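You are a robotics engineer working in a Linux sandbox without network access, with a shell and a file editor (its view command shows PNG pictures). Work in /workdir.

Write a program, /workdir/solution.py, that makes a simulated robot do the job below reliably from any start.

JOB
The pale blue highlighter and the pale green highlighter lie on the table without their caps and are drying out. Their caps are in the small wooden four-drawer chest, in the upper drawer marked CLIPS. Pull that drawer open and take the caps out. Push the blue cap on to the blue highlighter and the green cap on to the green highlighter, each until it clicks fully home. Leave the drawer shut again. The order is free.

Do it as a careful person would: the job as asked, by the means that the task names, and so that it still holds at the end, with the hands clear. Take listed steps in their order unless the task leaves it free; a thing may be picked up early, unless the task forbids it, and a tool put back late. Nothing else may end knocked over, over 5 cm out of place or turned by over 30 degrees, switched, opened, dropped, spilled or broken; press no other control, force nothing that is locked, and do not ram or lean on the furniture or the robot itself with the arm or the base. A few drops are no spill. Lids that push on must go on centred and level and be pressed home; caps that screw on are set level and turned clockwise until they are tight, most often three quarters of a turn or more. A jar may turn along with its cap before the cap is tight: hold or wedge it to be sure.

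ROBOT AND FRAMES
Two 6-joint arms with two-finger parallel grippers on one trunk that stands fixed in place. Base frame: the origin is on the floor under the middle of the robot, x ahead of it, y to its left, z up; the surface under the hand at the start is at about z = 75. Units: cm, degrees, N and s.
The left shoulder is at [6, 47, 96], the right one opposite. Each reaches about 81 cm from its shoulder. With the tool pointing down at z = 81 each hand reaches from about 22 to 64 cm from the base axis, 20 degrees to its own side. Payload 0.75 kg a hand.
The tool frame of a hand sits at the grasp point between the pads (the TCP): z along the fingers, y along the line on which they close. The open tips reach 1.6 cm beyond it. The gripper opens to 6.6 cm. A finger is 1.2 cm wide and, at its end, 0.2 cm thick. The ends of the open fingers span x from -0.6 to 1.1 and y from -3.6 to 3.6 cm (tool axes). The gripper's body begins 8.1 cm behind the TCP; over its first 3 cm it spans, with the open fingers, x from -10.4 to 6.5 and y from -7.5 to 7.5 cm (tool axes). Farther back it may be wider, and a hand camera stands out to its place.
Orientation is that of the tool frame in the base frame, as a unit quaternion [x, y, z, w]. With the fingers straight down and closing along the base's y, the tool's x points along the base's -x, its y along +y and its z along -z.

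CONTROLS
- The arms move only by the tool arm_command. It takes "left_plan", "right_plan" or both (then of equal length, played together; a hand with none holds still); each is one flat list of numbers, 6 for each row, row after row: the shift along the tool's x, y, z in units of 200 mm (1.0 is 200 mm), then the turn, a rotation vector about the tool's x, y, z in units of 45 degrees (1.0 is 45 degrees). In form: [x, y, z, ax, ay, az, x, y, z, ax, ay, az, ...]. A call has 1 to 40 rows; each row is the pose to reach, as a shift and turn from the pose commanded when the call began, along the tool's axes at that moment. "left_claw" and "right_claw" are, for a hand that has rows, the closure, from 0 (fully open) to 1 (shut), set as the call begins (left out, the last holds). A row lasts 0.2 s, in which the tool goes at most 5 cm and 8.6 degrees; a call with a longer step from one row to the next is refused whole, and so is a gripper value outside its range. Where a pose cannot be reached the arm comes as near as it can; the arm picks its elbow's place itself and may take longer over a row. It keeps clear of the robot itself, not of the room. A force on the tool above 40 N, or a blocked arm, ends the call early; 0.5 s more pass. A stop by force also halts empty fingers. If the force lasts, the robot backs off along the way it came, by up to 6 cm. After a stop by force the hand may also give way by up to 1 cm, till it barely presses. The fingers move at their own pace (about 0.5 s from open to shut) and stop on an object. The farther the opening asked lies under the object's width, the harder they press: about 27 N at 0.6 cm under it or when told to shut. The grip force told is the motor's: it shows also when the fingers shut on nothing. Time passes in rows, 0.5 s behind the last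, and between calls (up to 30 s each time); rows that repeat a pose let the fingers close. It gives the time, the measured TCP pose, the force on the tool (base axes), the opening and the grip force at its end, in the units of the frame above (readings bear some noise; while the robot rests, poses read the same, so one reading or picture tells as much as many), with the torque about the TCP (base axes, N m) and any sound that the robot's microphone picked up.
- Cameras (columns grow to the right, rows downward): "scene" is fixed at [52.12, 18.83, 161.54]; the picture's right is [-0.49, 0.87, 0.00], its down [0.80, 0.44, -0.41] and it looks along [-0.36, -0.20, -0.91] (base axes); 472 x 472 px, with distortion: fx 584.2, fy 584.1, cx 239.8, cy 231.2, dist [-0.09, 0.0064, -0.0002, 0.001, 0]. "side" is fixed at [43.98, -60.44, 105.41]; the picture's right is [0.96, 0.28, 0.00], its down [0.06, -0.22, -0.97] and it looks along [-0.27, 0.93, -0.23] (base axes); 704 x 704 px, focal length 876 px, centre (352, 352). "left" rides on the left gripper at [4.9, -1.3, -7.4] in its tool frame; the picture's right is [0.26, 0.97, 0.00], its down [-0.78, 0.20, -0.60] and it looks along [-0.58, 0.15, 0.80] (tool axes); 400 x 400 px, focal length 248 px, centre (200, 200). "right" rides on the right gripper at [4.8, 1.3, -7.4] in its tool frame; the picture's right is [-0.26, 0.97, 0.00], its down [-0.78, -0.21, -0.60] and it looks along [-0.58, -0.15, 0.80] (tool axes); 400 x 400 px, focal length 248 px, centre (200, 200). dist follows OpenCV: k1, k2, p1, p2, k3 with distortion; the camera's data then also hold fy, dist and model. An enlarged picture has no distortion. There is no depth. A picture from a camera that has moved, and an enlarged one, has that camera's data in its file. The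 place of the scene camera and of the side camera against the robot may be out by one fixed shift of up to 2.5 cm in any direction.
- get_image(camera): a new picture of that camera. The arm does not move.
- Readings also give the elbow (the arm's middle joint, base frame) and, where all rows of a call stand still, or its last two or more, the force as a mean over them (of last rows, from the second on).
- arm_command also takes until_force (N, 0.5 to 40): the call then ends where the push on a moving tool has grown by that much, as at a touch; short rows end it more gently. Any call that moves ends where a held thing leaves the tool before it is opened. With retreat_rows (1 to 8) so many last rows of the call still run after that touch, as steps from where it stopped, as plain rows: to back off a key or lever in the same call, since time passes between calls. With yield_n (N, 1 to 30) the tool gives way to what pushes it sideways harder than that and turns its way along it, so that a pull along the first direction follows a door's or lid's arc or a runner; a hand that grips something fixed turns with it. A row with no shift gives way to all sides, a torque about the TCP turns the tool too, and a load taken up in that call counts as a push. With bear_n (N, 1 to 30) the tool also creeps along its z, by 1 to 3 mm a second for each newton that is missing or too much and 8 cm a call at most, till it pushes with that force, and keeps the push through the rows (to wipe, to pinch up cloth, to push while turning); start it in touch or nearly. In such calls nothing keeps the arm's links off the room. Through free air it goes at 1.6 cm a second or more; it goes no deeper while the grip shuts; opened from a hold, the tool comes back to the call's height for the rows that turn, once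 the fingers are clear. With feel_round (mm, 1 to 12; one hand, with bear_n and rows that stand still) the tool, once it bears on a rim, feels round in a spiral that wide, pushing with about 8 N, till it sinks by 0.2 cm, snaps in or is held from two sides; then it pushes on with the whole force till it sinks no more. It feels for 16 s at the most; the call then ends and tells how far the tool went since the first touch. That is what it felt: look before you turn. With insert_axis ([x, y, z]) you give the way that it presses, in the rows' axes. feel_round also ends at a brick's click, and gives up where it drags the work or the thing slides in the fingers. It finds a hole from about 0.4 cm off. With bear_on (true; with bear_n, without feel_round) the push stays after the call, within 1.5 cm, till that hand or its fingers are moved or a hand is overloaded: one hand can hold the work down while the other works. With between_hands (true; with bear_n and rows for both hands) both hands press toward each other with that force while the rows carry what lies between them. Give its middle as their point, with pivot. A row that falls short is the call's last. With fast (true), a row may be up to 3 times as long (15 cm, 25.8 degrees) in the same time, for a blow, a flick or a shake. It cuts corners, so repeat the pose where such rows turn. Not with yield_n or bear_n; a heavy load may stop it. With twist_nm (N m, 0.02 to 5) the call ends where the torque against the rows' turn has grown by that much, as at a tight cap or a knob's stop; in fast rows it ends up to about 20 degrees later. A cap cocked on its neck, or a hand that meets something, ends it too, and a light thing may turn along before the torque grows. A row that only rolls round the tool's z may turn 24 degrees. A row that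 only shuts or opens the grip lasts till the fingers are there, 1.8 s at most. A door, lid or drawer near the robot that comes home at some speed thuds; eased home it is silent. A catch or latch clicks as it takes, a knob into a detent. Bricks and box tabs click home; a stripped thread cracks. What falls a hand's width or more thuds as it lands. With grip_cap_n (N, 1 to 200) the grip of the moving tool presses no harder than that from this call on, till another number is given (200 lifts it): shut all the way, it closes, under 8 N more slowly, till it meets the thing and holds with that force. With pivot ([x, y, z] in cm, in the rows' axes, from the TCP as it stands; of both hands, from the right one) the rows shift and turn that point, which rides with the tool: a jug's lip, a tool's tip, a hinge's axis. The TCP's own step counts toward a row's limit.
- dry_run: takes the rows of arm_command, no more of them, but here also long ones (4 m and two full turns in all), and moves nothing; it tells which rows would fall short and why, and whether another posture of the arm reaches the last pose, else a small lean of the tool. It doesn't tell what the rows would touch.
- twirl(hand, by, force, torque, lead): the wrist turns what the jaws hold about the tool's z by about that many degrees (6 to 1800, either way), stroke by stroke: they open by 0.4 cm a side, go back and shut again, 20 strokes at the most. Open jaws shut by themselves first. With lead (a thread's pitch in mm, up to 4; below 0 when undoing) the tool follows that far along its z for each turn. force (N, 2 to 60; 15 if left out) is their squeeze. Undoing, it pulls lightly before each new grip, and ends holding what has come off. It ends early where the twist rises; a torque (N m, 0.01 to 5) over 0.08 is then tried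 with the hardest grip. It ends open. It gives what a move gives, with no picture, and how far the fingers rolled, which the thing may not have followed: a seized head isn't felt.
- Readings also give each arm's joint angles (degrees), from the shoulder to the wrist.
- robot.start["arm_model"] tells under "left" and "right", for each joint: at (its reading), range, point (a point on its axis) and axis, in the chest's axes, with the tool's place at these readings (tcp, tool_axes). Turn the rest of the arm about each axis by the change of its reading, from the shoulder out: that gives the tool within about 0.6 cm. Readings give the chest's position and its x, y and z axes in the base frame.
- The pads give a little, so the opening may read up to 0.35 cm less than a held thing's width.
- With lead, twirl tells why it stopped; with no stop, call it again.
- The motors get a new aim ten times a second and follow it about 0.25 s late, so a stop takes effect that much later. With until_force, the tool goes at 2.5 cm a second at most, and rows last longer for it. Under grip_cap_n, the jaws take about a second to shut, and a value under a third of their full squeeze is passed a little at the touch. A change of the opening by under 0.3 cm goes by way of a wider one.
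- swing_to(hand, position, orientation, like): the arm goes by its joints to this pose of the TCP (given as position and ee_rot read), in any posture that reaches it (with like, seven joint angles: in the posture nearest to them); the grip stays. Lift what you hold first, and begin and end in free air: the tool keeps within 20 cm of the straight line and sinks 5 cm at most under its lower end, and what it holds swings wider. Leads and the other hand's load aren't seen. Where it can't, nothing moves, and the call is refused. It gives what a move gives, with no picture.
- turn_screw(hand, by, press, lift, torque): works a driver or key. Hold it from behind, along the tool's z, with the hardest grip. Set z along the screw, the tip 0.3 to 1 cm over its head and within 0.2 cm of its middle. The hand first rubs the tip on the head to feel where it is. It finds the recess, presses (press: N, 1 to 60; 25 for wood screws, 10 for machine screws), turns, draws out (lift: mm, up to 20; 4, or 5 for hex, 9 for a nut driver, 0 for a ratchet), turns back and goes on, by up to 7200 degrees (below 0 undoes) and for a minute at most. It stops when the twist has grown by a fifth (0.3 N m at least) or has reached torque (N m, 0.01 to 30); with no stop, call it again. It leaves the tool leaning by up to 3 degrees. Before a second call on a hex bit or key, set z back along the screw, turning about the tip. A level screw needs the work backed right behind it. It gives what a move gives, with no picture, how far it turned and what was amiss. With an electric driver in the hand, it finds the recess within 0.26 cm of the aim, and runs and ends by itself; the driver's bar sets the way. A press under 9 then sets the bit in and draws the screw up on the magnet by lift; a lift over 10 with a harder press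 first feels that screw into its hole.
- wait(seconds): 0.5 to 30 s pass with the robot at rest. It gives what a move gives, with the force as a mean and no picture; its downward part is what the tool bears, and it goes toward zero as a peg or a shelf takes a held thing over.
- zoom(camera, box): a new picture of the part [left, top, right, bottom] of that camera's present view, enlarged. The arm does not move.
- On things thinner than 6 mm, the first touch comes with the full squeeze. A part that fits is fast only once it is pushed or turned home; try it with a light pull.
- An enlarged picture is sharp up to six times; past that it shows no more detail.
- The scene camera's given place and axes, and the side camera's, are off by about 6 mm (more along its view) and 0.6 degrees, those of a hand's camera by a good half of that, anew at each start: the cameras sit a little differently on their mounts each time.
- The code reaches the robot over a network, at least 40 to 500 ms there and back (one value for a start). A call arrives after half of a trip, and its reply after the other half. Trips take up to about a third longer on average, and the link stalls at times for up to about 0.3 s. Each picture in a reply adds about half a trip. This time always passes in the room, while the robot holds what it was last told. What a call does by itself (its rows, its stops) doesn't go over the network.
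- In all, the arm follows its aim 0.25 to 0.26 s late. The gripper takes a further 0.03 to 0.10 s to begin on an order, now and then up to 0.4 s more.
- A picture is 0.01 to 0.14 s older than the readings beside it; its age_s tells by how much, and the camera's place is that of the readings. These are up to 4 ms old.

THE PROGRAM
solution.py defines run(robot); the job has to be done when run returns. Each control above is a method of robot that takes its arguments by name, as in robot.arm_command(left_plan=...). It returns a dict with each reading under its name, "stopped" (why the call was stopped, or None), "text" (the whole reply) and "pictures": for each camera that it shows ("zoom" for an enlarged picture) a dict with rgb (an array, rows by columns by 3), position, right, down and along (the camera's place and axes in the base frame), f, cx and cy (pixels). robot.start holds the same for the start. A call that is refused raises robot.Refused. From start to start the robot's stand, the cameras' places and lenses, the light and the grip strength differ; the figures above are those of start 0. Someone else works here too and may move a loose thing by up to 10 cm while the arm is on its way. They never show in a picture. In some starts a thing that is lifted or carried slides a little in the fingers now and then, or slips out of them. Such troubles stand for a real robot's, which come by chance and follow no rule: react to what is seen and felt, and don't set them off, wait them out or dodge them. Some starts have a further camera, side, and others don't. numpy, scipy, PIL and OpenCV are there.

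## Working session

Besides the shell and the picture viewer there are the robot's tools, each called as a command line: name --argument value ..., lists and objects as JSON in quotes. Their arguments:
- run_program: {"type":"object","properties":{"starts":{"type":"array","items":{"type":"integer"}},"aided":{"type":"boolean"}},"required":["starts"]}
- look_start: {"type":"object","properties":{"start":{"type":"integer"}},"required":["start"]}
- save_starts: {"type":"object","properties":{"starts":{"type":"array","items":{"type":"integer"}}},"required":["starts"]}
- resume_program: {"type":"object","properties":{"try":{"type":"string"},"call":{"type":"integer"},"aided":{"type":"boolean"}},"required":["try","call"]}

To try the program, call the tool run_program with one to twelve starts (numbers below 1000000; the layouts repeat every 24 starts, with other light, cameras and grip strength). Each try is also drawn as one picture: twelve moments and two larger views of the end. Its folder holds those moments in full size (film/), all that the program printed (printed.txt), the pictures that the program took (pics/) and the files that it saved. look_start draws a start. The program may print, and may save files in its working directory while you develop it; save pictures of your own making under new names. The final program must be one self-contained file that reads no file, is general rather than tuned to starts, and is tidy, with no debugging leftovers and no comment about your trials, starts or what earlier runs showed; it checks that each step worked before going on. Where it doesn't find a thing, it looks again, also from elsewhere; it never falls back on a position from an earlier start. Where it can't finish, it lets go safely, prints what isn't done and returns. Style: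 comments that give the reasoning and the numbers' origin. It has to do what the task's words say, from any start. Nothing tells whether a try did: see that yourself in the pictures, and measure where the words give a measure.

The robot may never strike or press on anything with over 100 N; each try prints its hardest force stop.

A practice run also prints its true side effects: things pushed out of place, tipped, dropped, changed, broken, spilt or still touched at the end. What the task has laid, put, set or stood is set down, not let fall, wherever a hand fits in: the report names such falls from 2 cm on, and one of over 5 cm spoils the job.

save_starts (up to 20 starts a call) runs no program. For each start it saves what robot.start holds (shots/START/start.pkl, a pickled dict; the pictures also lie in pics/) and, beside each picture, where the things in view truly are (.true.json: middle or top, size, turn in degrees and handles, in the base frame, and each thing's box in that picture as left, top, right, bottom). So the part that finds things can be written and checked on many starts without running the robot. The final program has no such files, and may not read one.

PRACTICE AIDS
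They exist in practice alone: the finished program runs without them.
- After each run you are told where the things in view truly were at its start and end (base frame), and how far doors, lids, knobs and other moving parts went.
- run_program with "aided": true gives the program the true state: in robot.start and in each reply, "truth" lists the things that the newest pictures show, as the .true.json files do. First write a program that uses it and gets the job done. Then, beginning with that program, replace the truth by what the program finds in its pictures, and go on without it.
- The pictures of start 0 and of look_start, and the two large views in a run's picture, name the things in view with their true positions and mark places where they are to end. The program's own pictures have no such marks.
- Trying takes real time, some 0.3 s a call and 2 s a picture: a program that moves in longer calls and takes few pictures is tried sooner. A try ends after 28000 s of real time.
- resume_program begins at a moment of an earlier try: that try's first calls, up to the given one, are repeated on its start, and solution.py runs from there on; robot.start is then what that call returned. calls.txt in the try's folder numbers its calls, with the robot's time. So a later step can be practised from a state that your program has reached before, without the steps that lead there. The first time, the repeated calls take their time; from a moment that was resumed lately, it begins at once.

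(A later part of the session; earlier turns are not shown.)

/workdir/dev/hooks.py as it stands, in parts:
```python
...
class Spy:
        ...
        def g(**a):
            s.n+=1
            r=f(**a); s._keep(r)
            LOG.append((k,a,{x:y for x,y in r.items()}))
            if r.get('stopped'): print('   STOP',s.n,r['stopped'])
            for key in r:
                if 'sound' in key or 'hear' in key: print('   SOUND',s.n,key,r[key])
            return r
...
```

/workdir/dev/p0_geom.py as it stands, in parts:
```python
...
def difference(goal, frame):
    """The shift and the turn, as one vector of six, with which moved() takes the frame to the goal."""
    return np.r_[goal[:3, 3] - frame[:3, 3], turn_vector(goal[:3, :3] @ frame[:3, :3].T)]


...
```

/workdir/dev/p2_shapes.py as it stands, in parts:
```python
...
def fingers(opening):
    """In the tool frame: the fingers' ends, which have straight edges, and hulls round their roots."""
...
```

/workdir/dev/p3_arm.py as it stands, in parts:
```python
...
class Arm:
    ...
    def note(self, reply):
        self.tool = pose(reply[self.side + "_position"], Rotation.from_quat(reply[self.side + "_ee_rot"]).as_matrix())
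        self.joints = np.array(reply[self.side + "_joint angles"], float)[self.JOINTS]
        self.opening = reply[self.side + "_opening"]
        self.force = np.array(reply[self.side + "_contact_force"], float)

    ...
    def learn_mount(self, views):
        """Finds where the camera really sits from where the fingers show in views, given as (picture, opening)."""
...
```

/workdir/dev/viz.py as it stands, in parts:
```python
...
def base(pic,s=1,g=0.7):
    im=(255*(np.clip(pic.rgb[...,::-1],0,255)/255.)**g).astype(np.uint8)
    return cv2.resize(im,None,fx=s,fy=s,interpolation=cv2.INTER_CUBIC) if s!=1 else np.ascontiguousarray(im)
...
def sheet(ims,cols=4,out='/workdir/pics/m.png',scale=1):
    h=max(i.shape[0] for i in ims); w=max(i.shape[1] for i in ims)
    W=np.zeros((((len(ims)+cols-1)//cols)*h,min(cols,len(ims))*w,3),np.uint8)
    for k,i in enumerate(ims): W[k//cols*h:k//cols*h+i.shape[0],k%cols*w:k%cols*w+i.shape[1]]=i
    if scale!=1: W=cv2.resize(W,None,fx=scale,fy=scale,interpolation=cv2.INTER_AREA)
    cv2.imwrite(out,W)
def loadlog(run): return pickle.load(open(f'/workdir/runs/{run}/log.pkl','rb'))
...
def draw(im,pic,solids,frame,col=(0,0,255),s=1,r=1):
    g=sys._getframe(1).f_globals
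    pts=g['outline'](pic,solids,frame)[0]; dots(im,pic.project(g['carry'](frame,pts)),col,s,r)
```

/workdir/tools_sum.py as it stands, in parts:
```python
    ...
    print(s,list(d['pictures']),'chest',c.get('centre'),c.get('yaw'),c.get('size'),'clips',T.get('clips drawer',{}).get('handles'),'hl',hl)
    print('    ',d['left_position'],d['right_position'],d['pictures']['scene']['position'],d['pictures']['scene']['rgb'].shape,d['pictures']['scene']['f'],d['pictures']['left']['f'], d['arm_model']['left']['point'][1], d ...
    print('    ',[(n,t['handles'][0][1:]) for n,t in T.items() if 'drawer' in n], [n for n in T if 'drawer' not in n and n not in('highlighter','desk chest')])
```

```bash
cd /workdir; cat dev/p2_shapes.py dev/p3_arm.py dev/hooks.py dev/viz.py
```

```text
# ---------------------------------------------------------------- shapes (measured in enlarged pictures)

TABLE = 75.0


def box(xs, ys, zs):
    return np.array([(x, y, z) for x in xs for y in ys for z in zs], float)


def stacked(*sections):
    """A convex solid through cross-sections, each given as (z, corners in x and y)."""
    return np.array([(x, y, z) for z, corners in sections for x, y in corners])


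def circle(diameter):
    around = np.radians(np.arange(0, 360, 15))
    return diameter / 2 * np.c_[np.cos(around), np.sin(around)]


# Pen and cap share one frame once the cap is home: its origin is at the pen's shoulder and the cap's mouth, z runs
# from the pen's tail to the cap's closed end, x across the thin way and y across the wide way.
THIN, WIDE, BARREL, NOSE, CAP_LENGTH = 1.2, 1.5, 9.1, 2.2, 3.6
OCTAGON = [(i * x, j * y) for x, y in ((THIN / 2, 0.42), (0.28, WIDE / 2)) for i in (-1, 1) for j in (-1, 1)]
PEN = [stacked((-BARREL, OCTAGON), (-0.1, OCTAGON)),
       box((-THIN / 2, THIN / 2), (-WIDE / 2, WIDE / 2), (-0.1, 0)),
       stacked((0, circle(0.85)), (1.1, circle(0.85)), (1.65, circle(0.55))),
       box((-0.12, 0.12), (-0.22, 0.22), (1.65, NOSE))]
CAP = [stacked((0, OCTAGON), (CAP_LENGTH, OCTAGON))]
CAPPED = [stacked((-BARREL, OCTAGON), (CAP_LENGTH, OCTAGON))]

# The chest's frame has its origin at the foot of the front's middle, x into the chest, y to the left and z up.
CHEST = box((0, 15), (-12.5, 12.5), (0, 15))
COLUMN, ROW = 6.1, 7.2  # the drawers lie this far to either side of the middle, and this far above each other
LABEL_Z, KNOB_Z, KNOB_OUT = 12.85, 10.5, 1.6  # of the upper drawers: the label's middle and that of the knob's head
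LABEL = box((0,), (-2.5, 2.5), (-0.7, 0.7))
LABELS = [LABEL + (0, y, z) for y in (-COLUMN, COLUMN) for z in (LABEL_Z, LABEL_Z - ROW)]
KNOBS = [box((-2.0, 0), (-0.75, 0.75), (-0.75, 0.75)) + (0, y, z) for y in (-COLUMN, COLUMN) for z in (KNOB_Z, KNOB_Z - ROW)]
TRAVEL, DRAWER_FLOOR = 11.0, 8.2

TIP = np.array([0.42, 0.0, 1.61])  # the middle of the fingers' ends in the tool frame


def fingers(opening):
    """In the tool frame: the fingers' ends, which have straight edges, and hulls round their roots."""
    def solid(side, *levels):  # each level: the way back from the tip, the way back that sets its width, thickness
        return np.array([(x, side * (opening / 2 + y), TIP[2] - back) for back, spread, thick in levels
                         for x in (-0.07 - 0.35 * spread, 0.91 + 0.2 * spread) for y in (0.1 * back, thick)])
    return ([solid(side, (0, 0, 0.15), (4, 4, 1.98)) for side in (-1, 1)],
            [solid(side, (3.7, 3.7, 1.85), (5, 5.5, 2.4), (6.2, 6.6, 2.6), (9, 6, 2.7)) for side in (-1, 1)])


# ---------------------------------------------------------------- the arms

class Trouble(Exception):
    """A step did not work out."""


class Arm:
    """One arm with its hand and camera. Its poses are as its own motors read them, which is up to 2 cm and 6 degrees
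    from the truth; so whatever it must meet exactly is found with its own camera from close by."""

    JOINTS = [0, 1, 3, 4, 5, 6]  # the readings' third entry is no joint
    STICK = np.array([0.15, 1.0, 0.48, 0.2, 0.27, 0.2])  # degrees by which each joint's aim must lead before it moves
    FULL = 6.6  # the widest opening

    def __init__(self, robot, side, team):
        self.robot, self.side, self.team = robot, side, team
        self.model = {key: np.array(value) for key, value in robot.start["arm_model"][side].items()}
        self.trunk = np.array(robot.start["chest position"], float)
        self.note(robot.start)
        self.aim, self.sag = self.tool, np.zeros(6)
        self.given_mount = inverse(self.tool) @ Picture(robot.start["pictures"][side]).frame
        self.mount = self.given_mount
        self.lens = Picture(robot.start["pictures"][side])

    def note(self, reply):
        self.tool = pose(reply[self.side + "_position"], Rotation.from_quat(reply[self.side + "_ee_rot"]).as_matrix())
        self.joints = np.array(reply[self.side + "_joint angles"], float)[self.JOINTS]
        self.opening = reply[self.side + "_opening"]
        self.force = np.array(reply[self.side + "_contact_force"], float)

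    def kinematics(self, joints):
        """The tool's pose at these joint angles, and how it shifts and turns with each."""
        frame, lines = pose(self.trunk), []
        for value, k in zip(joints, self.JOINTS):
            axis, point = unit(self.model["axis"][k]), self.model["point"][k]
            lines.append((frame[:3, :3] @ axis, carry(frame, point)))
            rotation = turn(axis * (value - self.model["at"][k]))
            frame = frame @ pose(point - rotation @ point, rotation)
        tool = frame @ pose(self.model["tcp"], self.model["tool_axes"].T)
        axes, points = np.array(lines).transpose(1, 0, 2)
        return tool, np.vstack([np.radians(np.cross(axes, tool[:3, 3] - points)).T, axes.T])

    def follow(self, path):
        """The joint angles and their effects along a path of poses, and whether all of it is within reach."""
        joints, states, within = self.joints, [], True
        low, high = self.model["range"][self.JOINTS].T
        for goal in path:
            for _ in range(3):
                tool, effect = self.kinematics(joints)
                step = np.linalg.solve(effect.T @ effect + 1e-4 * np.eye(6), effect.T @ difference(goal, tool))
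                joints = joints + np.clip(step, -10, 10)
            within &= np.abs(step).max() < 0.5 and (joints > low + 3).all() and (joints < high - 3).all()
            states.append((joints, effect))
        return states, within

    def route(self, goal, pace):
        """Poses on the straight way to the goal, turning the long way round where the wrist's stop bars the short."""
        shift, short = np.split(difference(goal, self.tool), 2)
        size = np.linalg.norm(short)
        routes = []
        for rotation in [short] + ([short * (1 - 360 / size)] if size > 45 else []):
            count = int(np.ceil(max(np.linalg.norm(shift) / pace, np.linalg.norm(rotation) / 6, 1)))
            path = [moved(self.tool, shift * share, rotation * share) for share in np.linspace(0, 1, count + 1)]
            routes.append((path, *self.follow(path)))
            if routes[-1][2]:
                return routes[-1]
        return routes[0]

    def reaches(self, goal):
        return self.route(goal, 5.0)[2]

    def play(self, aims, opening=None, **options):
        """Sends poses as rows."""
        for first in range(0, len(aims), 40):
            part = aims[first:first + 40]
            rows = [inverse(self.aim) @ aim for aim in part]
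            order = {self.side + "_plan": [float(value) for row in rows
                                           for value in np.r_[row[:3, 3] / 20, turn_vector(row[:3, :3]) / 45]]}
            if opening is not None:
                order[self.side + "_claw"] = float(np.clip(1 - opening / self.FULL, 0, 1))
            reply = self.robot.arm_command(**order, **options)
            for arm in self.team:
                arm.note(reply)
            self.aim = part[-1]
            if reply["stopped"] or np.linalg.norm(self.aim[:3, 3] - self.tool[:3, 3]) > 5:
                self.aim = self.tool  # after a stop, or out of reach, the robot aims where the arm has got to
                break
        return reply

    def move(self, goal, pace=2.0, opening=None, **options):
        """Goes straight to the goal at so many cm a row. Each joint's aim leads by what the joint needs to move."""
        path, states, _ = self.route(goal, pace)
        first, effect = states[0]
        lead = np.clip((self.lag(effect) - self.sag) / self.STICK, -1, 1)
        anchor, aims = first, []
        for place, (joints, effect) in zip(path[1:], states[1:]):
            going = np.abs(joints - anchor) > 0.04
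            lead, anchor = np.where(going, np.sign(joints - anchor), lead), np.where(going, joints, anchor)
            aims.append(moved(place, *np.split(effect @ (self.sag + lead * self.STICK), 2)))
        reply = self.play(spread_out(self.aim, aims + aims[-1:]), opening, **options)
        if not reply["stopped"]:
            joints, effect = self.follow([self.tool])[0][0]
            lag = self.lag(effect)
            went = (np.abs(joints - first) > 0.1) & going
            self.sag = np.clip(np.where(went, lag - lead * self.STICK, np.clip(self.sag, lag - self.STICK, lag + self.STICK)), -2, 2)
        return reply

    def lag(self, effect):
        return np.linalg.solve(effect.T @ effect + 1e-4 * np.eye(6), effect.T @ difference(self.aim, self.tool))

    def settle(self, goal, within=0.1, pace=2.0, opening=None):
        """Moves to the goal and corrects until the reading is that near it."""
        for _ in range(4):
            self.move(goal, pace, opening)
            opening = None
            if np.linalg.norm(goal[:3, 3] - self.tool[:3, 3]) < within:
                return

    def push(self, shift, pace=0.5, **options):
        """Shifts the aim itself, so that a force that the hand already exerts is kept."""
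        count = int(np.ceil(max(np.linalg.norm(shift) / pace, 1)))
        return self.play([moved(self.aim, np.multiply(shift, k / count)) for k in range(1, count + 1)], **options)

    def grip(self, opening, **options):
        """Sets the fingers and waits for them: they need up to 0.5 s to begin and 0.5 s to go."""
        return self.play([self.aim] * 5, opening, **options)

    def look(self, at=None):
        """A picture from the hand, enlarged round the given points if there are any."""
        if at is None:
            data = self.robot.get_image(camera=self.side)["pictures"][self.side]
        else:
            self.lens.frame = self.tool @ self.mount
            data = self.robot.zoom(camera=self.side, box=window(self.lens, at))["pictures"]["zoom"]
        picture = Picture(data)
        picture.tool = picture.frame @ inverse(self.given_mount)
        picture.frame = picture.tool @ self.mount
        picture.hidden = [carry(picture.tool, solid) for part in fingers(self.opening) for solid in part]
        return picture

    def learn_mount(self, views):
        """Finds where the camera really sits from where the fingers show in views, given as (picture, opening)."""
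        camera = self.mount[:3, 3]

        def fingers_frame(x):
            return pose(camera + x[:3], turn(x[3:])) @ pose(-camera)

        def sights(x, margin):
            result = []
            for picture, opening in views:
                ends, roots = fingers(opening)
                own = copy.copy(picture)
                own.frame, own.hidden = self.mount, [carry(fingers_frame(x), root) for root in roots]
                result.append(Sight(own, ends, darkness, 0.08, margin))
            return result

        fit, x = None, np.zeros(6)
        for margin, reaches in ((14, (28, 20, 14, 10)), (6, (10, 6, 4, 3))):
            fit = Fit(sights(x, margin), lambda v: [fingers_frame(v)] * len(views), [0.35] * 6, reaches, x)
            x = fit.x
        if fit.share.mean() < 0.4:
            return False
        self.mount = inverse(fit.frames[0]) @ self.mount
        return True


def spread_out(start, aims):
    """The poses, with more put between those that lie too far apart for one row (5 cm, 8.6 degrees)."""
    result = []
    for aim in aims:
        shift, rotation = np.split(difference(aim, start), 2)
        count = int(np.ceil(max(np.linalg.norm(shift) / 4.5, np.linalg.norm(rotation) / 8, 1)))
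        result += [moved(start, shift * k / count, rotation * k / count) for k in range(1, count + 1)]
        start = aim
    return result


def window(picture, points):
    """The square part of a picture that holds the points, enlarging six times at most."""
    pixels = np.clip(picture.project(points), 0, picture.size)
    low, high = pixels.min(0), pixels.max(0)
    size = int(np.clip((high - low).max(), picture.size / 6 + 1, picture.size - 1))
    left, top = np.clip((low + high - size) / 2, 0, picture.size - size).astype(int).tolist()
    return [left, top, left + size, top + size]


# ======== development hooks
import pickle, sys, time, os
np.set_printoptions(precision=2, suppress=True, linewidth=220)
LOG=[]; TRUTH={}
class Spy:
    def __init__(s,r): s._r=r; s.start=r.start; s.Refused=r.Refused; s.t=0; s.n=0; s._keep(r.start)
    def _keep(s,r):
        if r.get('truth'): TRUTH['now']=r['truth']
        if 'time' in r: s.t=r['time']
    def __getattr__(s,k):
        f=getattr(s._r,k)
        def g(**a):
            s.n+=1
            r=f(**a); s._keep(r)
            LOG.append((k,a,{x:y for x,y in r.items()}))
            if r.get('stopped'): print('   STOP',s.n,r['stopped'])
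            for key in r:
                if 'sound' in key or 'hear' in key: print('   SOUND',s.n,key,r[key])
            return r
        return g
def truth(name): return [t for t in TRUTH.get('now',[]) if t['name']==name]
NF=[0]
_fit_init=Fit.__init__
def _spy_fit(self,sights,place,spread,reaches,start=None):
    _fit_init(self,sights,place,spread,reaches,start)
    self._dbg=(sights,place(np.zeros(len(spread)) if start is None else np.array(start,float)))
Fit.__init__=_spy_fit
def show(fit,name):
    sights,f0=fit._dbg; pics={}
    for s,a,b in zip(sights,f0,fit.frames):
        p=s.picture
        if id(p) not in pics:
            im=np.ascontiguousarray((255*(p.rgb[...,::-1]/255.)**.75).astype(np.uint8))
            cs,_=cv2.findContours(s.blocked.astype(np.uint8),cv2.RETR_LIST,cv2.CHAIN_APPROX_NONE); cv2.drawContours(im,cs,-1,(140,90,0),1)
            pics[id(p)]=im
        im=pics[id(p)]
        for q in p.project(carry(a,outline(p,s.solids,a,8)[0])):
            if abs(q).max()<1e4: cv2.circle(im,(int(q[0]),int(q[1])),0,(255,0,255),-1)
        pts,nr,fd,cl=s.edges(b,4); px=p.project(carry(b,pts)); ok=cl&(abs(((px-fd)*nr).sum(1))<1.5)
        for q,o in zip(px,ok): cv2.circle(im,(int(q[0]*8-4),int(q[1]*8-4)),7,(0,200,0) if o else (0,0,255),-1,cv2.LINE_AA,3)
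    os.makedirs('dbg',exist_ok=True)
    for im in pics.values():
        NF[0]+=1
        cv2.putText(im,f'{np.round(fit.share,2)} {fit.seen}',(3,im.shape[0]-6),0,.42,(0,255,255),1,cv2.LINE_AA)
        cv2.imwrite(f'dbg/{NF[0]:03d}_{name}.jpg',im,[1,90])
SPY=[None]
def dbg(*a): print(f'[{SPY[0].n} t={SPY[0].t:.0f}]',*a)
_run=run
def run(robot):
    SPY[0]=Spy(robot)
    try: _run(SPY[0])
    finally: pickle.dump((robot.start,LOG),open('log.pkl','wb'))
import sys,pickle,glob,json,time; sys.path.insert(0,'/workdir/dev')
import numpy as np
np.set_printoptions(precision=2, suppress=True, linewidth=200)
def load_parts(*names):
    g=sys._getframe(1).f_globals
    for n in names: exec(compile(open(f'/workdir/dev/{n}.py').read(),n+'.py','exec'),g)
import cv2
def base(pic,s=1,g=0.7):
    im=(255*(np.clip(pic.rgb[...,::-1],0,255)/255.)**g).astype(np.uint8)
    return cv2.resize(im,None,fx=s,fy=s,interpolation=cv2.INTER_CUBIC) if s!=1 else np.ascontiguousarray(im)
def dots(im,px,col=(0,0,255),s=1,r=1):
    for p in px:
        if np.all(np.abs(p)<1e4): cv2.circle(im,(int(p[0]*s*8-4),int(p[1]*s*8-4)),int(r*8),col,-1,cv2.LINE_AA,3)
def text(im,t,y=12): cv2.putText(im,str(t),(3,y),0,.42,(0,255,255),1,cv2.LINE_AA)
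def sheet(ims,cols=4,out='/workdir/pics/m.png',scale=1):
    h=max(i.shape[0] for i in ims); w=max(i.shape[1] for i in ims)
    W=np.zeros((((len(ims)+cols-1)//cols)*h,min(cols,len(ims))*w,3),np.uint8)
    for k,i in enumerate(ims): W[k//cols*h:k//cols*h+i.shape[0],k%cols*w:k%cols*w+i.shape[1]]=i
    if scale!=1: W=cv2.resize(W,None,fx=scale,fy=scale,interpolation=cv2.INTER_AREA)
    cv2.imwrite(out,W)
def loadlog(run): return pickle.load(open(f'/workdir/runs/{run}/log.pkl','rb'))
def rawpic(e): return list(e[3]['pictures'].values())[0]
def start(s): return pickle.load(open(f'/workdir/shots/{s}/start.pkl','rb'))
def draw(im,pic,solids,frame,col=(0,0,255),s=1,r=1):
    g=sys._getframe(1).f_globals
    pts=g['outline'](pic,solids,frame)[0]; dots(im,pic.project(g['carry'](frame,pts)),col,s,r)
```

```bash
cd /workdir; cat solution.py | sed -n '/^def run/,/development hooks/p'; cat dev/e6.py | head -80; ls runs; ls runs/005_start0 runs/005_start0/pics; cat dev/mont.py
```

```text
def run(robot):
    team=[]; team+=[Arm(robot,s,team) for s in('left','right')]; L,R=team
    c=np.array([t for t in robot.start['truth'] if t['name']=='desk chest'][0]['centre'])-[7.5,0,7.5]
    def go(a,p,yaw,lean,o=None):
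        g=pose(p,hand_axes(yaw,lean)); a.move(g,opening=o); dbg(a.side,difference(g,a.tool),a.sag); a.look()
    go(R,[38,-16,100],0,0,6.6)
    go(L,[24,16,104],0,22,6.6)
    go(L,c+[-12,0,24],0,24)
    go(L,c+[-6,-6.1,15],0,30,4.0)
    go(L,c+[-4,-6.1,13],0,30)
    go(R,[44,-22,92],0,15,3.0)
    go(R,c+[-5.5,-26,9],-90,-25,4.0)
    go(R,c+[-5.5,-25,4],-90,-25)
    go(R,c+[4.5,-26,9],-90,-25)

# ======== development hooks
def run(robot):
    SPY[0]=Spy(robot)
    try: _run(SPY[0])
    finally: pickle.dump((robot.start,LOG),open('log.pkl','wb'))
def run(robot):
    team=[]; team+=[Arm(robot,s,team) for s in('left','right')]; L,R=team
    c=np.array([t for t in robot.start['truth'] if t['name']=='desk chest'][0]['centre'])-[7.5,0,7.5]
    def go(a,p,yaw,lean,o=None):
        g=pose(p,hand_axes(yaw,lean)); a.move(g,opening=o); dbg(a.side,difference(g,a.tool),a.sag); a.look()
    go(R,[38,-16,100],0,0,6.6)
    go(L,[24,16,104],0,22,6.6)
    go(L,c+[-12,0,24],0,24)
    go(L,c+[-6,-6.1,15],0,30,4.0)
    go(L,c+[-4,-6.1,13],0,30)
    go(R,[44,-22,92],0,15,3.0)
    go(R,c+[-5.5,-26,9],-90,-25,4.0)
    go(R,c+[-5.5,-25,4],-90,-25)
    go(R,c+[4.5,-26,9],-90,-25)
002_start1
004_start0
005_start0
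006_start0
007_start0
008_start0
009_start0
009_start1
010_start1
010_start2
010_start3
010_start4
010_start6
010_start8
runs/005_start0:
calls.txt
film
film.png
log.pkl
pics
printed.txt
solution.py

runs/005_start0/pics:
000_left.json
000_left.png
000_right.json
000_right.png
000_scene.json
000_scene.png
000_side.json
000_side.png
003_left.json
003_left.png
006_left.json
006_left.png
007_zoom.json
007_zoom.png
009_left.json
009_left.png
010_zoom.json
010_zoom.png
012_left.json
012_left.png
018_left.json
018_left.png
019_side.json
019_side.png
023_left.json
023_left.png
025_left.json
025_left.png
026_zoom.json
026_zoom.png
029_left.json
029_left.png
030_scene.json
030_scene.png
import sys,glob
from PIL import Image,ImageDraw
def mont(files,out,cols=4,size=400):
    rows=(len(files)+cols-1)//cols
    W=Image.new('RGB',(min(cols,len(files))*size,rows*size))
    for i,f in enumerate(files):
        im=Image.open(f).convert('RGB'); im.thumbnail((size,size)) if max(im.size)>size else None
        if max(im.size)<size:
            s=size/max(im.size); im=im.resize((int(im.size[0]*s),int(im.size[1]*s)),Image.BICUBIC)
        ImageDraw.Draw(im).text((2,2),f.split('/')[-1][:-4],fill=(255,255,0))
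        W.paste(im,((i%cols)*size,(i//cols)*size))
    W.save(out)
if __name__=='__main__':
    cols,size=int(sys.argv[1]),int(sys.argv[2])
    mont(sys.argv[3:],'/workdir/pics/m.png',cols,size)
```

View /workdir/start0/pics/000_scene.png

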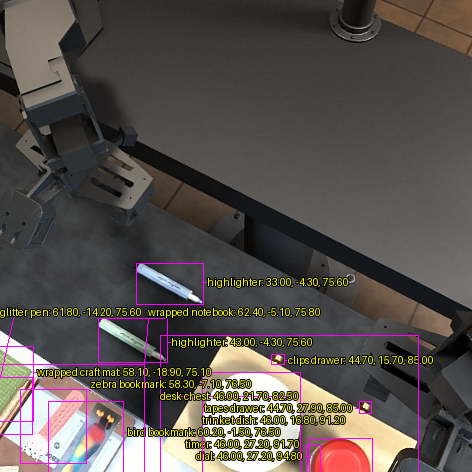

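```bash
cd /workdir; python3 dev/mont.py 3 450 runs/005_start0/pics/{009_left,018_left,019_side,023_left,025_left,026_zoom}.png; cat runs/005_start0/printed.txt | head -50
```

```text
t=2.0 left cmd [ 27.9  20.7 103.5] err [ 0.15 -0.12 -0.6 ] rot [ 1.04  0.24 -0.02] F [10.1, -12.1, 5.7] open 4.0 0.1 None [] None
t=3.6 left cmd [27.9 15.7 93.5] err [0.23 0.02 0.5 ] rot [-0.47 -0.74 -0.01] F [2.2, -3.3, 7.1] open 4.0 0.1 None [] None
t=5.2 left cmd [33.9 15.7 88.5] err [-0.08  0.33 -0.09] rot [ 0.22 -0.27  0.06] F [-8.3, 11.6, 1.8] open 4.0 0.0 None [] None
t=7.3 left cmd [36.6 15.7 86. ] err [-0.09  0.31  0.13] rot [ 0.22 -0.27  0.06] F [-9.6, 10.7, 2.6] open 4.0 0.2 None [] None
t=9.5 left cmd [36.6 15.7 86. ] err [0.19 0.58 0.11] rot [ 0.35 -0.27  0.92] F [-9.0, 12.9, 4.3] open 1.44 26.8 None [] None
t=11.1 left cmd [33.6 15.7 86. ] err [1.13 0.52 0.1 ] rot [ 0.34 -0.85  1.4 ] F [9.1, -1.7, 6.5] open 1.44 27.1 None [] None
[{'name': 'clips drawer', 'centre': [42.8, 15.0, 85.0], 'handles': [[35.0, 14.6, 85.5]], 'moves': 'slides', 'axis': [-1.0, -0.04, 0.0], 'now': 2.1, 'shut_open': [0.0, 11.0]}]
t=12.7 left cmd [30.6 15.7 86. ] err [0.86 0.39 0.1 ] rot [ 0.23 -0.74  1.37] F [7.4, -3.5, 4.7] open 1.44 27.1 None [] None
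[{'name': 'clips drawer', 'centre': [39.5, 14.8, 85.0], 'handles': [[31.7, 14.5, 85.5]], 'moves': 'slides', 'axis': [-1.0, -0.04, 0.0], 'now': 5.4, 'shut_open': [0.0, 11.0]}]
t=14.2 left cmd [27.6 15.7 86. ] err [0.66 0.26 0.1 ] rot [ 0.21 -0.74  1.  ] F [7.0, -6.6, 3.1] open 1.44 26.7 None [] None
[{'name': 'clips drawer', 'centre': [36.3, 14.7, 85.0], 'handles': [[28.5, 14.3, 85.5]], 'moves': 'slides', 'axis': [-1.0, -0.04, 0.0], 'now': 8.67, 'shut_open': [0.0, 11.0]}]
t=15.4 left cmd [26.1 15.7 86. ] err [0.74 0.23 0.11] rot [ 0.12 -0.85  0.86] F [5.6, -5.0, 3.4] open 1.44 27.3 None [] None
[{'name': 'clips drawer', 'centre': [34.9, 14.6, 85.0], 'handles': [[27.0, 14.3, 85.5]], 'moves': 'slides', 'axis': [-1.0, -0.04, 0.0], 'now': 10.09, 'shut_open': [0.0, 11.0]}]
t=17.4 left cmd [26.1 15.7 86. ] err [0.35 0.02 0.07] rot [ 0.27 -0.85  0.31] F [1.4, -4.5, 1.3] open 3.96 0.1 None [] None
t=18.8 left cmd [25.1 15.7 92. ] err [ 0.08  0.58 -1.14] rot [ 2.11 -0.27  0.09] F [1.1, 1.0, -10.4] open 3.96 0.1 None [] None
t=20.9 left cmd [30.9 15.7 97.5] err [-0.11  0.23 -0.03] rot [ 0.23 -0.57 -0.11] F [-10.6, 13.9, -6.3] open 3.96 0.1 None [] None
[{'name': 'clips drawer', 'centre': [34.8, 14.6, 85.0], 'handles': [[27.0, 14.2, 85.5]], 'moves': 'slides', 'axis': [-1.0, -0.04, 0.0], 'now': 10.13, 'shut_open': [0.0, 11.0]}, {'name': 'highlighter', 'centre': [33.0, -4.3, 75.6], 'size': [1.2, 1.5, 11.3], 'yaw': -90.0, 'tilt': 90, 'foot_top_z': [75.0, 76.2]}, {'name': 'highlighter', 'centre': [43.0, -4.3, 75.6], 'size': [1.2, 1.5, 11.3], 'yaw': -90.0, 'tilt': 90, 'foot_top_z': [75.0, 76.2]}, {'name': 'highlighter cap', 'centre': [36.0, 14.5, 85.0], 'size': [1.2, 1.5, 3.6], 'yaw': -87.0, 'tilt': 0, 'foot_top_z': [83.2, 86.8]}, {'name': 'highlighter cap', 'centre': [36.3, 10.3, 85.0],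 'size': [1.2, 1.5, 3.6], 'yaw': -87.0, 'tilt': 0, 'foot_top_z': [83.2, 86.8]}, {'name': 'trinket dish', 'centre': [46.0, 16.2, 91.2], 'size': [11.0, 11.0, 2.4], 'yaw': -87.0, 'tilt': 0, 'foot_top_z': [90.0, 92.4]}, {'name': 'dial', 'centre': [45.6, 26.6, 94.8], 'moves': 'turns', 'axis': [0.0, 0.0, -1.0], 'pivot': [45.6, 26.6, 94.0], 'now': 0.0, 'shut_open': [0.0, 355.0]}, {'name': 'timer', 'centre': [45.6, 26.6, 91.7], 'size': [6.2, 6.2, 3.4], 'yaw': -88.0, 'tilt': 0, 'foot_top_z': [90.0, 93.5]}, {'name': 'tapes drawer', 'centre': [44.3, 27.2, 85.0], 'handles': [[36.5, 26.9, 85.5]], 'moves': 'slides', 'axis': [-1.0, -0.04, 0.0], 'now': 0.1, 'shut_open': [0.0, 11.0]}, {'name': 'desk chest', 'centre': [45.8, 21.2, 82.5], 'size': [25.0, 15.0, 15.0], 'yaw': -87.0, 'tilt': 0, 'foot_top_z': [75.0, 90.0]}, {'name': 'badges drawer', 'centre': [45.0, 15.0, 77.8], 'handles': [[37.1, 14.7, 78.3]], 'moves': 'slides', 'axis': [-1.0, -0.04, 0.0], 'now': 0.0, 'shut_open': [0.0, 11.0]}, {'name': 'erasers drawer', 'centre': [44.4, 27.2, 77.8], 'handles': [[36.6, 26.9, 78.3]], 'moves': 'slides', 'axis': [-1.0, -0.04, 0.0], 'now': 0.03, 'shut_open': [0.0, 11.0]}, {'name': 'zebra bookmark', 'centre': [58.3, -7.1, 76.5], 'size': [3.7, 10.8, 0.1], 'yaw': -90.0, 'tilt': 0, 'foot_top_z': [76.5, 76.6]}, {'name': 'wrapped craft mat', 'centre': [58.1, -18.9, 75.1], 'size': [8.3, 8.3, 0.2], 'yaw': -91.0, 'tilt': 0, 'foot_top_z': [75.0, 75.3]}, {'name': 'bird bookmark', 'centre': [60.2, -1.5, 76.5], 'size': [4.1, 15.1, 0.0], 'yaw': -90.0, 'tilt': 0, 'foot_top_z': [76.5, 76.5]}, {'name': 'glitter pen', 'centre': [61.8, -14.2, 75.6], 'size': [13.7, 1.1, 1.2], 'yaw': 180.0, 'tilt': 0, 'foot_top_z': [75.0, 76.3]}]
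t=22.5 left cmd [34.9 15.7 97.5] err [-0.2   0.25 -0.04] rot [ 0.11 -0.46 -0.11] F [-13.1, 13.0, -6.5] open 3.96 0.0 None [] None
```

View /workdir/pics/m.png

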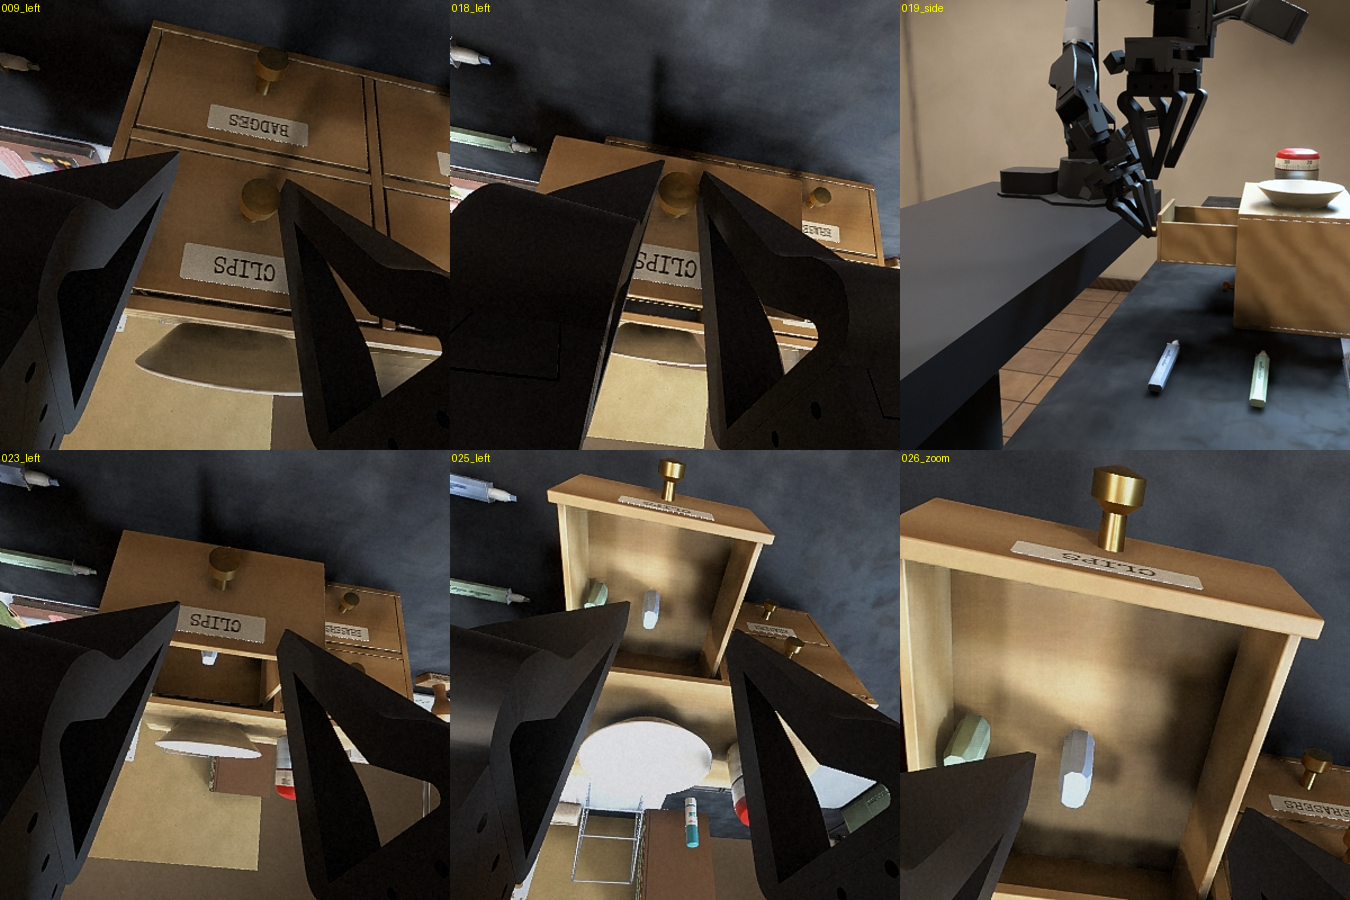

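```bash
cd /workdir; cat > dev/off.py <<'EOF'
from viz import *
import viz
def parts(g,*names):
    for n in names: exec(compile(open(f'/workdir/dev/{n}.py').read(),n+'.py','exec'),g)
class Fake:
    def __init__(s,start): s.start=start
def replay(g,run):
    """yields (arm, picture, opening, truth, index) for each picture of a hooks log"""
    st,log=loadlog(run); rb=Fake(st); team=[]; team+=[g['Arm'](rb,s,team) for s in('left','right')]
    out=[]; tr=st.get('truth')
    for i,(k,a,r) in enumerate(log):
        if 'left_position' in r:
            for arm in team: arm.note(r)
        if r.get('truth'): tr=r['truth']
        if k in('get_image','zoom') and a['camera'] in('left','right'):
            arm=team[a['camera']=='right']; out.append((arm,list(r['pictures'].values())[0],arm.opening,tr,i+1))
    return team,out
def mk(g,arm,data,opening):
    p=g['Picture'](data); p.tool=p.frame@g['inverse'](arm.given_mount); p.frame=p.tool@arm.mount
    p.hidden=[g['carry'](p.tool,s) for part in g['fingers'](opening) for s in part]; return p
EOF
cat > dev/t1.py <<'EOF'
from off import *
G=globals(); parts(G,'p0_geom','p1_fit','p2_shapes','p3_arm')
ims=[]
for s in (1,2,3,4,6,8):
    team,pics=replay(G,f'010_start{s}')
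    for arm in team:
        mine=[(mk(G,a,d,o),o) for a,d,o,t,i in pics if a is arm]
        res=[]
        for sub in ([0],[1],[2],[3],[0,1,2,3]):
            arm.mount=arm.given_mount
            t=time.time(); ok=arm.learn_mount([mine[k] for k in sub])
            print(s,arm.side,sub,ok,difference(arm.mount,arm.given_mount),'%.2f'%(time.time()-t))
        for a,d,o,t,i in pics:
            if a is arm and s in(1,3):
                p=mk(G,a,d,o); im=base(p); draw(im,p,fingers(o)[0],p.tool); ims.append(im)
sheet(ims,6,scale=.7)
EOF
cd dev; python3 t1.py
```

```text
1 left [0] True [ 0.59  0.15 -0.18 -0.3   0.07  0.57] 0.03
1 left [1] True [ 0.6   0.14 -0.16 -0.24 -0.    0.49] 0.02
1 left [2] True [ 0.55  0.04 -0.16 -0.25  0.04  0.4 ] 0.02
1 left [3] True [ 0.57  0.04 -0.2  -0.28  0.03  0.44] 0.02
1 left [0, 1, 2, 3] True [ 0.61  0.04 -0.21 -0.4  -0.02  0.33] 0.08
1 right [0] True [ 0.26 -0.15  0.27 -0.15 -0.13  0.3 ] 0.02
1 right [1] True [ 0.23 -0.17  0.31 -0.18 -0.03  0.23] 0.02
1 right [2] False [0. 0. 0. 0. 0. 0.] 0.02
1 right [3] False [0. 0. 0. 0. 0. 0.] 0.02
1 right [0, 1, 2, 3] True [ 0.26 -0.16  0.28 -0.21 -0.18  0.31] 0.07
2 left [0] True [ 0.03 -0.27 -0.03 -0.02 -0.11  0.01] 0.02
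2 left [1] True [ 0.03 -0.27 -0.01  0.03 -0.13 -0.03] 0.02
2 left [2] True [ 0.03 -0.28 -0.01  0.05 -0.11 -0.05] 0.02
2 left [3] True [ 0.03 -0.28 -0.02  0.04 -0.11 -0.05] 0.02
2 left [0, 1, 2, 3] True [ 0.05 -0.3   0.   -0.06 -0.29 -0.1 ] 0.08
2 right [0] True [-0.05 -0.02  0.78 -0.07 -0.04  0.07] 0.02
2 right [1] True [ 0.21  0.24  0.26 -0.04 -0.03  0.02] 0.02
2 right [2] False [0. 0. 0. 0. 0. 0.] 0.02
2 right [3] False [0. 0. 0. 0. 0. 0.] 0.02
2 right [0, 1, 2, 3] True [ 0.22  0.24  0.23 -0.04 -0.08  0.03] 0.08
3 left [0] True [-0.59 -0.15  0.33  0.07 -0.09 -0.1 ] 0.02
3 left [1] True [-0.59 -0.16  0.33  0.09 -0.07 -0.14] 0.02
3 left [2] True [-0.57 -0.16  0.27  0.09 -0.07 -0.09] 0.02
3 left [3] True [-0.56 -0.16  0.25  0.12 -0.06 -0.11] 0.02
3 left [0, 1, 2, 3] True [-0.58 -0.17  0.33  0.03 -0.11 -0.15] 0.08
3 right [0] True [-0.1  -0.08  0.44 -0.01 -0.07  0.05] 0.02
3 right [1] True [-0.11 -0.08  0.49  0.04 -0.    0.02] 0.02
3 right [2] False [0. 0. 0. 0. 0. 0.] 0.02
3 right [3] False [0. 0. 0. 0. 0. 0.] 0.02
3 right [0, 1, 2, 3] True [-0.1  -0.07  0.44  0.08  0.01  0.03] 0.08
4 left [0] True [ 0.06  0.04  0.04 -0.11 -0.11  0.29] 0.02
4 left [1] True [ 0.05  0.04  0.05 -0.09 -0.11  0.27] 0.02
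4 left [2] True [ 0.04 -0.05  0.01 -0.11 -0.07  0.29] 0.02
4 left [3] True [ 0.04 -0.05  0.02 -0.09 -0.1   0.26] 0.02
4 left [0, 1, 2, 3] True [ 0.07 -0.08 -0.01 -0.27 -0.15  0.06] 0.08
4 right [0] True [-0.07 -0.55 -0.04  0.03 -0.12  0.08] 0.02
4 right [1] True [-0.08 -0.54  0.    0.06 -0.13  0.13] 0.02
4 right [2] False [0. 0. 0. 0. 0. 0.] 0.02
4 right [3] False [0. 0. 0. 0. 0. 0.] 0.02
4 right [0, 1, 2, 3] True [-0.06 -0.55 -0.03  0.05 -0.18  0.07] 0.08
6 left [0] True [ 0.   -0.21  0.29  0.05 -0.12 -0.05] 0.02
6 left [1] True [ 0.01 -0.21  0.26  0.1  -0.11 -0.03] 0.02
6 left [2] True [ 0.01 -0.22  0.24  0.05 -0.08 -0.01] 0.02
6 left [3] True [ 0.01 -0.22  0.22  0.07 -0.04 -0.02] 0.02
6 left [0, 1, 2, 3] True [ 0.02 -0.22  0.28  0.04 -0.26 -0.07] 0.08
6 right [0] True [-0.36 -0.2   0.18  0.05 -0.18 -0.04] 0.02
6 right [1] True [-0.39 -0.21  0.23  0.04 -0.11  0.01] 0.02
6 right [2] False [0. 0. 0. 0. 0. 0.] 0.02
6 right [3] False [0. 0. 0. 0. 0. 0.] 0.02
6 right [0, 1, 2, 3] True [-0.36 -0.21  0.18  0.02 -0.19 -0.06] 0.08
8 left [0] True [ 0.08  0.   -0.06  0.02 -0.18 -0.01] 0.02
8 left [1] True [ 0.05  0.01 -0.06  0.07 -0.07 -0.03] 0.02
8 left [2] True [ 0.08 -0.   -0.1   0.07 -0.1  -0.09] 0.02
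8 left [3] True [-0.09  0.16  0.39 -0.18 -0.05  0.35] 0.02
8 left [0, 1, 2, 3] True [ 0.09  0.02 -0.07  0.15 -0.29 -0.  ] 0.08
8 right [0] True [-0.29  0.01 -0.3  -0.01 -0.11 -0.04] 0.02
8 right [1] True [-0.3   0.01 -0.22  0.   -0.09  0.02] 0.02
8 right [2] False [0. 0. 0. 0. 0. 0.] 0.02
8 right [3] False [0. 0. 0. 0. 0. 0.] 0.02
8 right [0, 1, 2, 3] True [-0.29 -0.   -0.28 -0.04 -0.07 -0.09] 0.08
```

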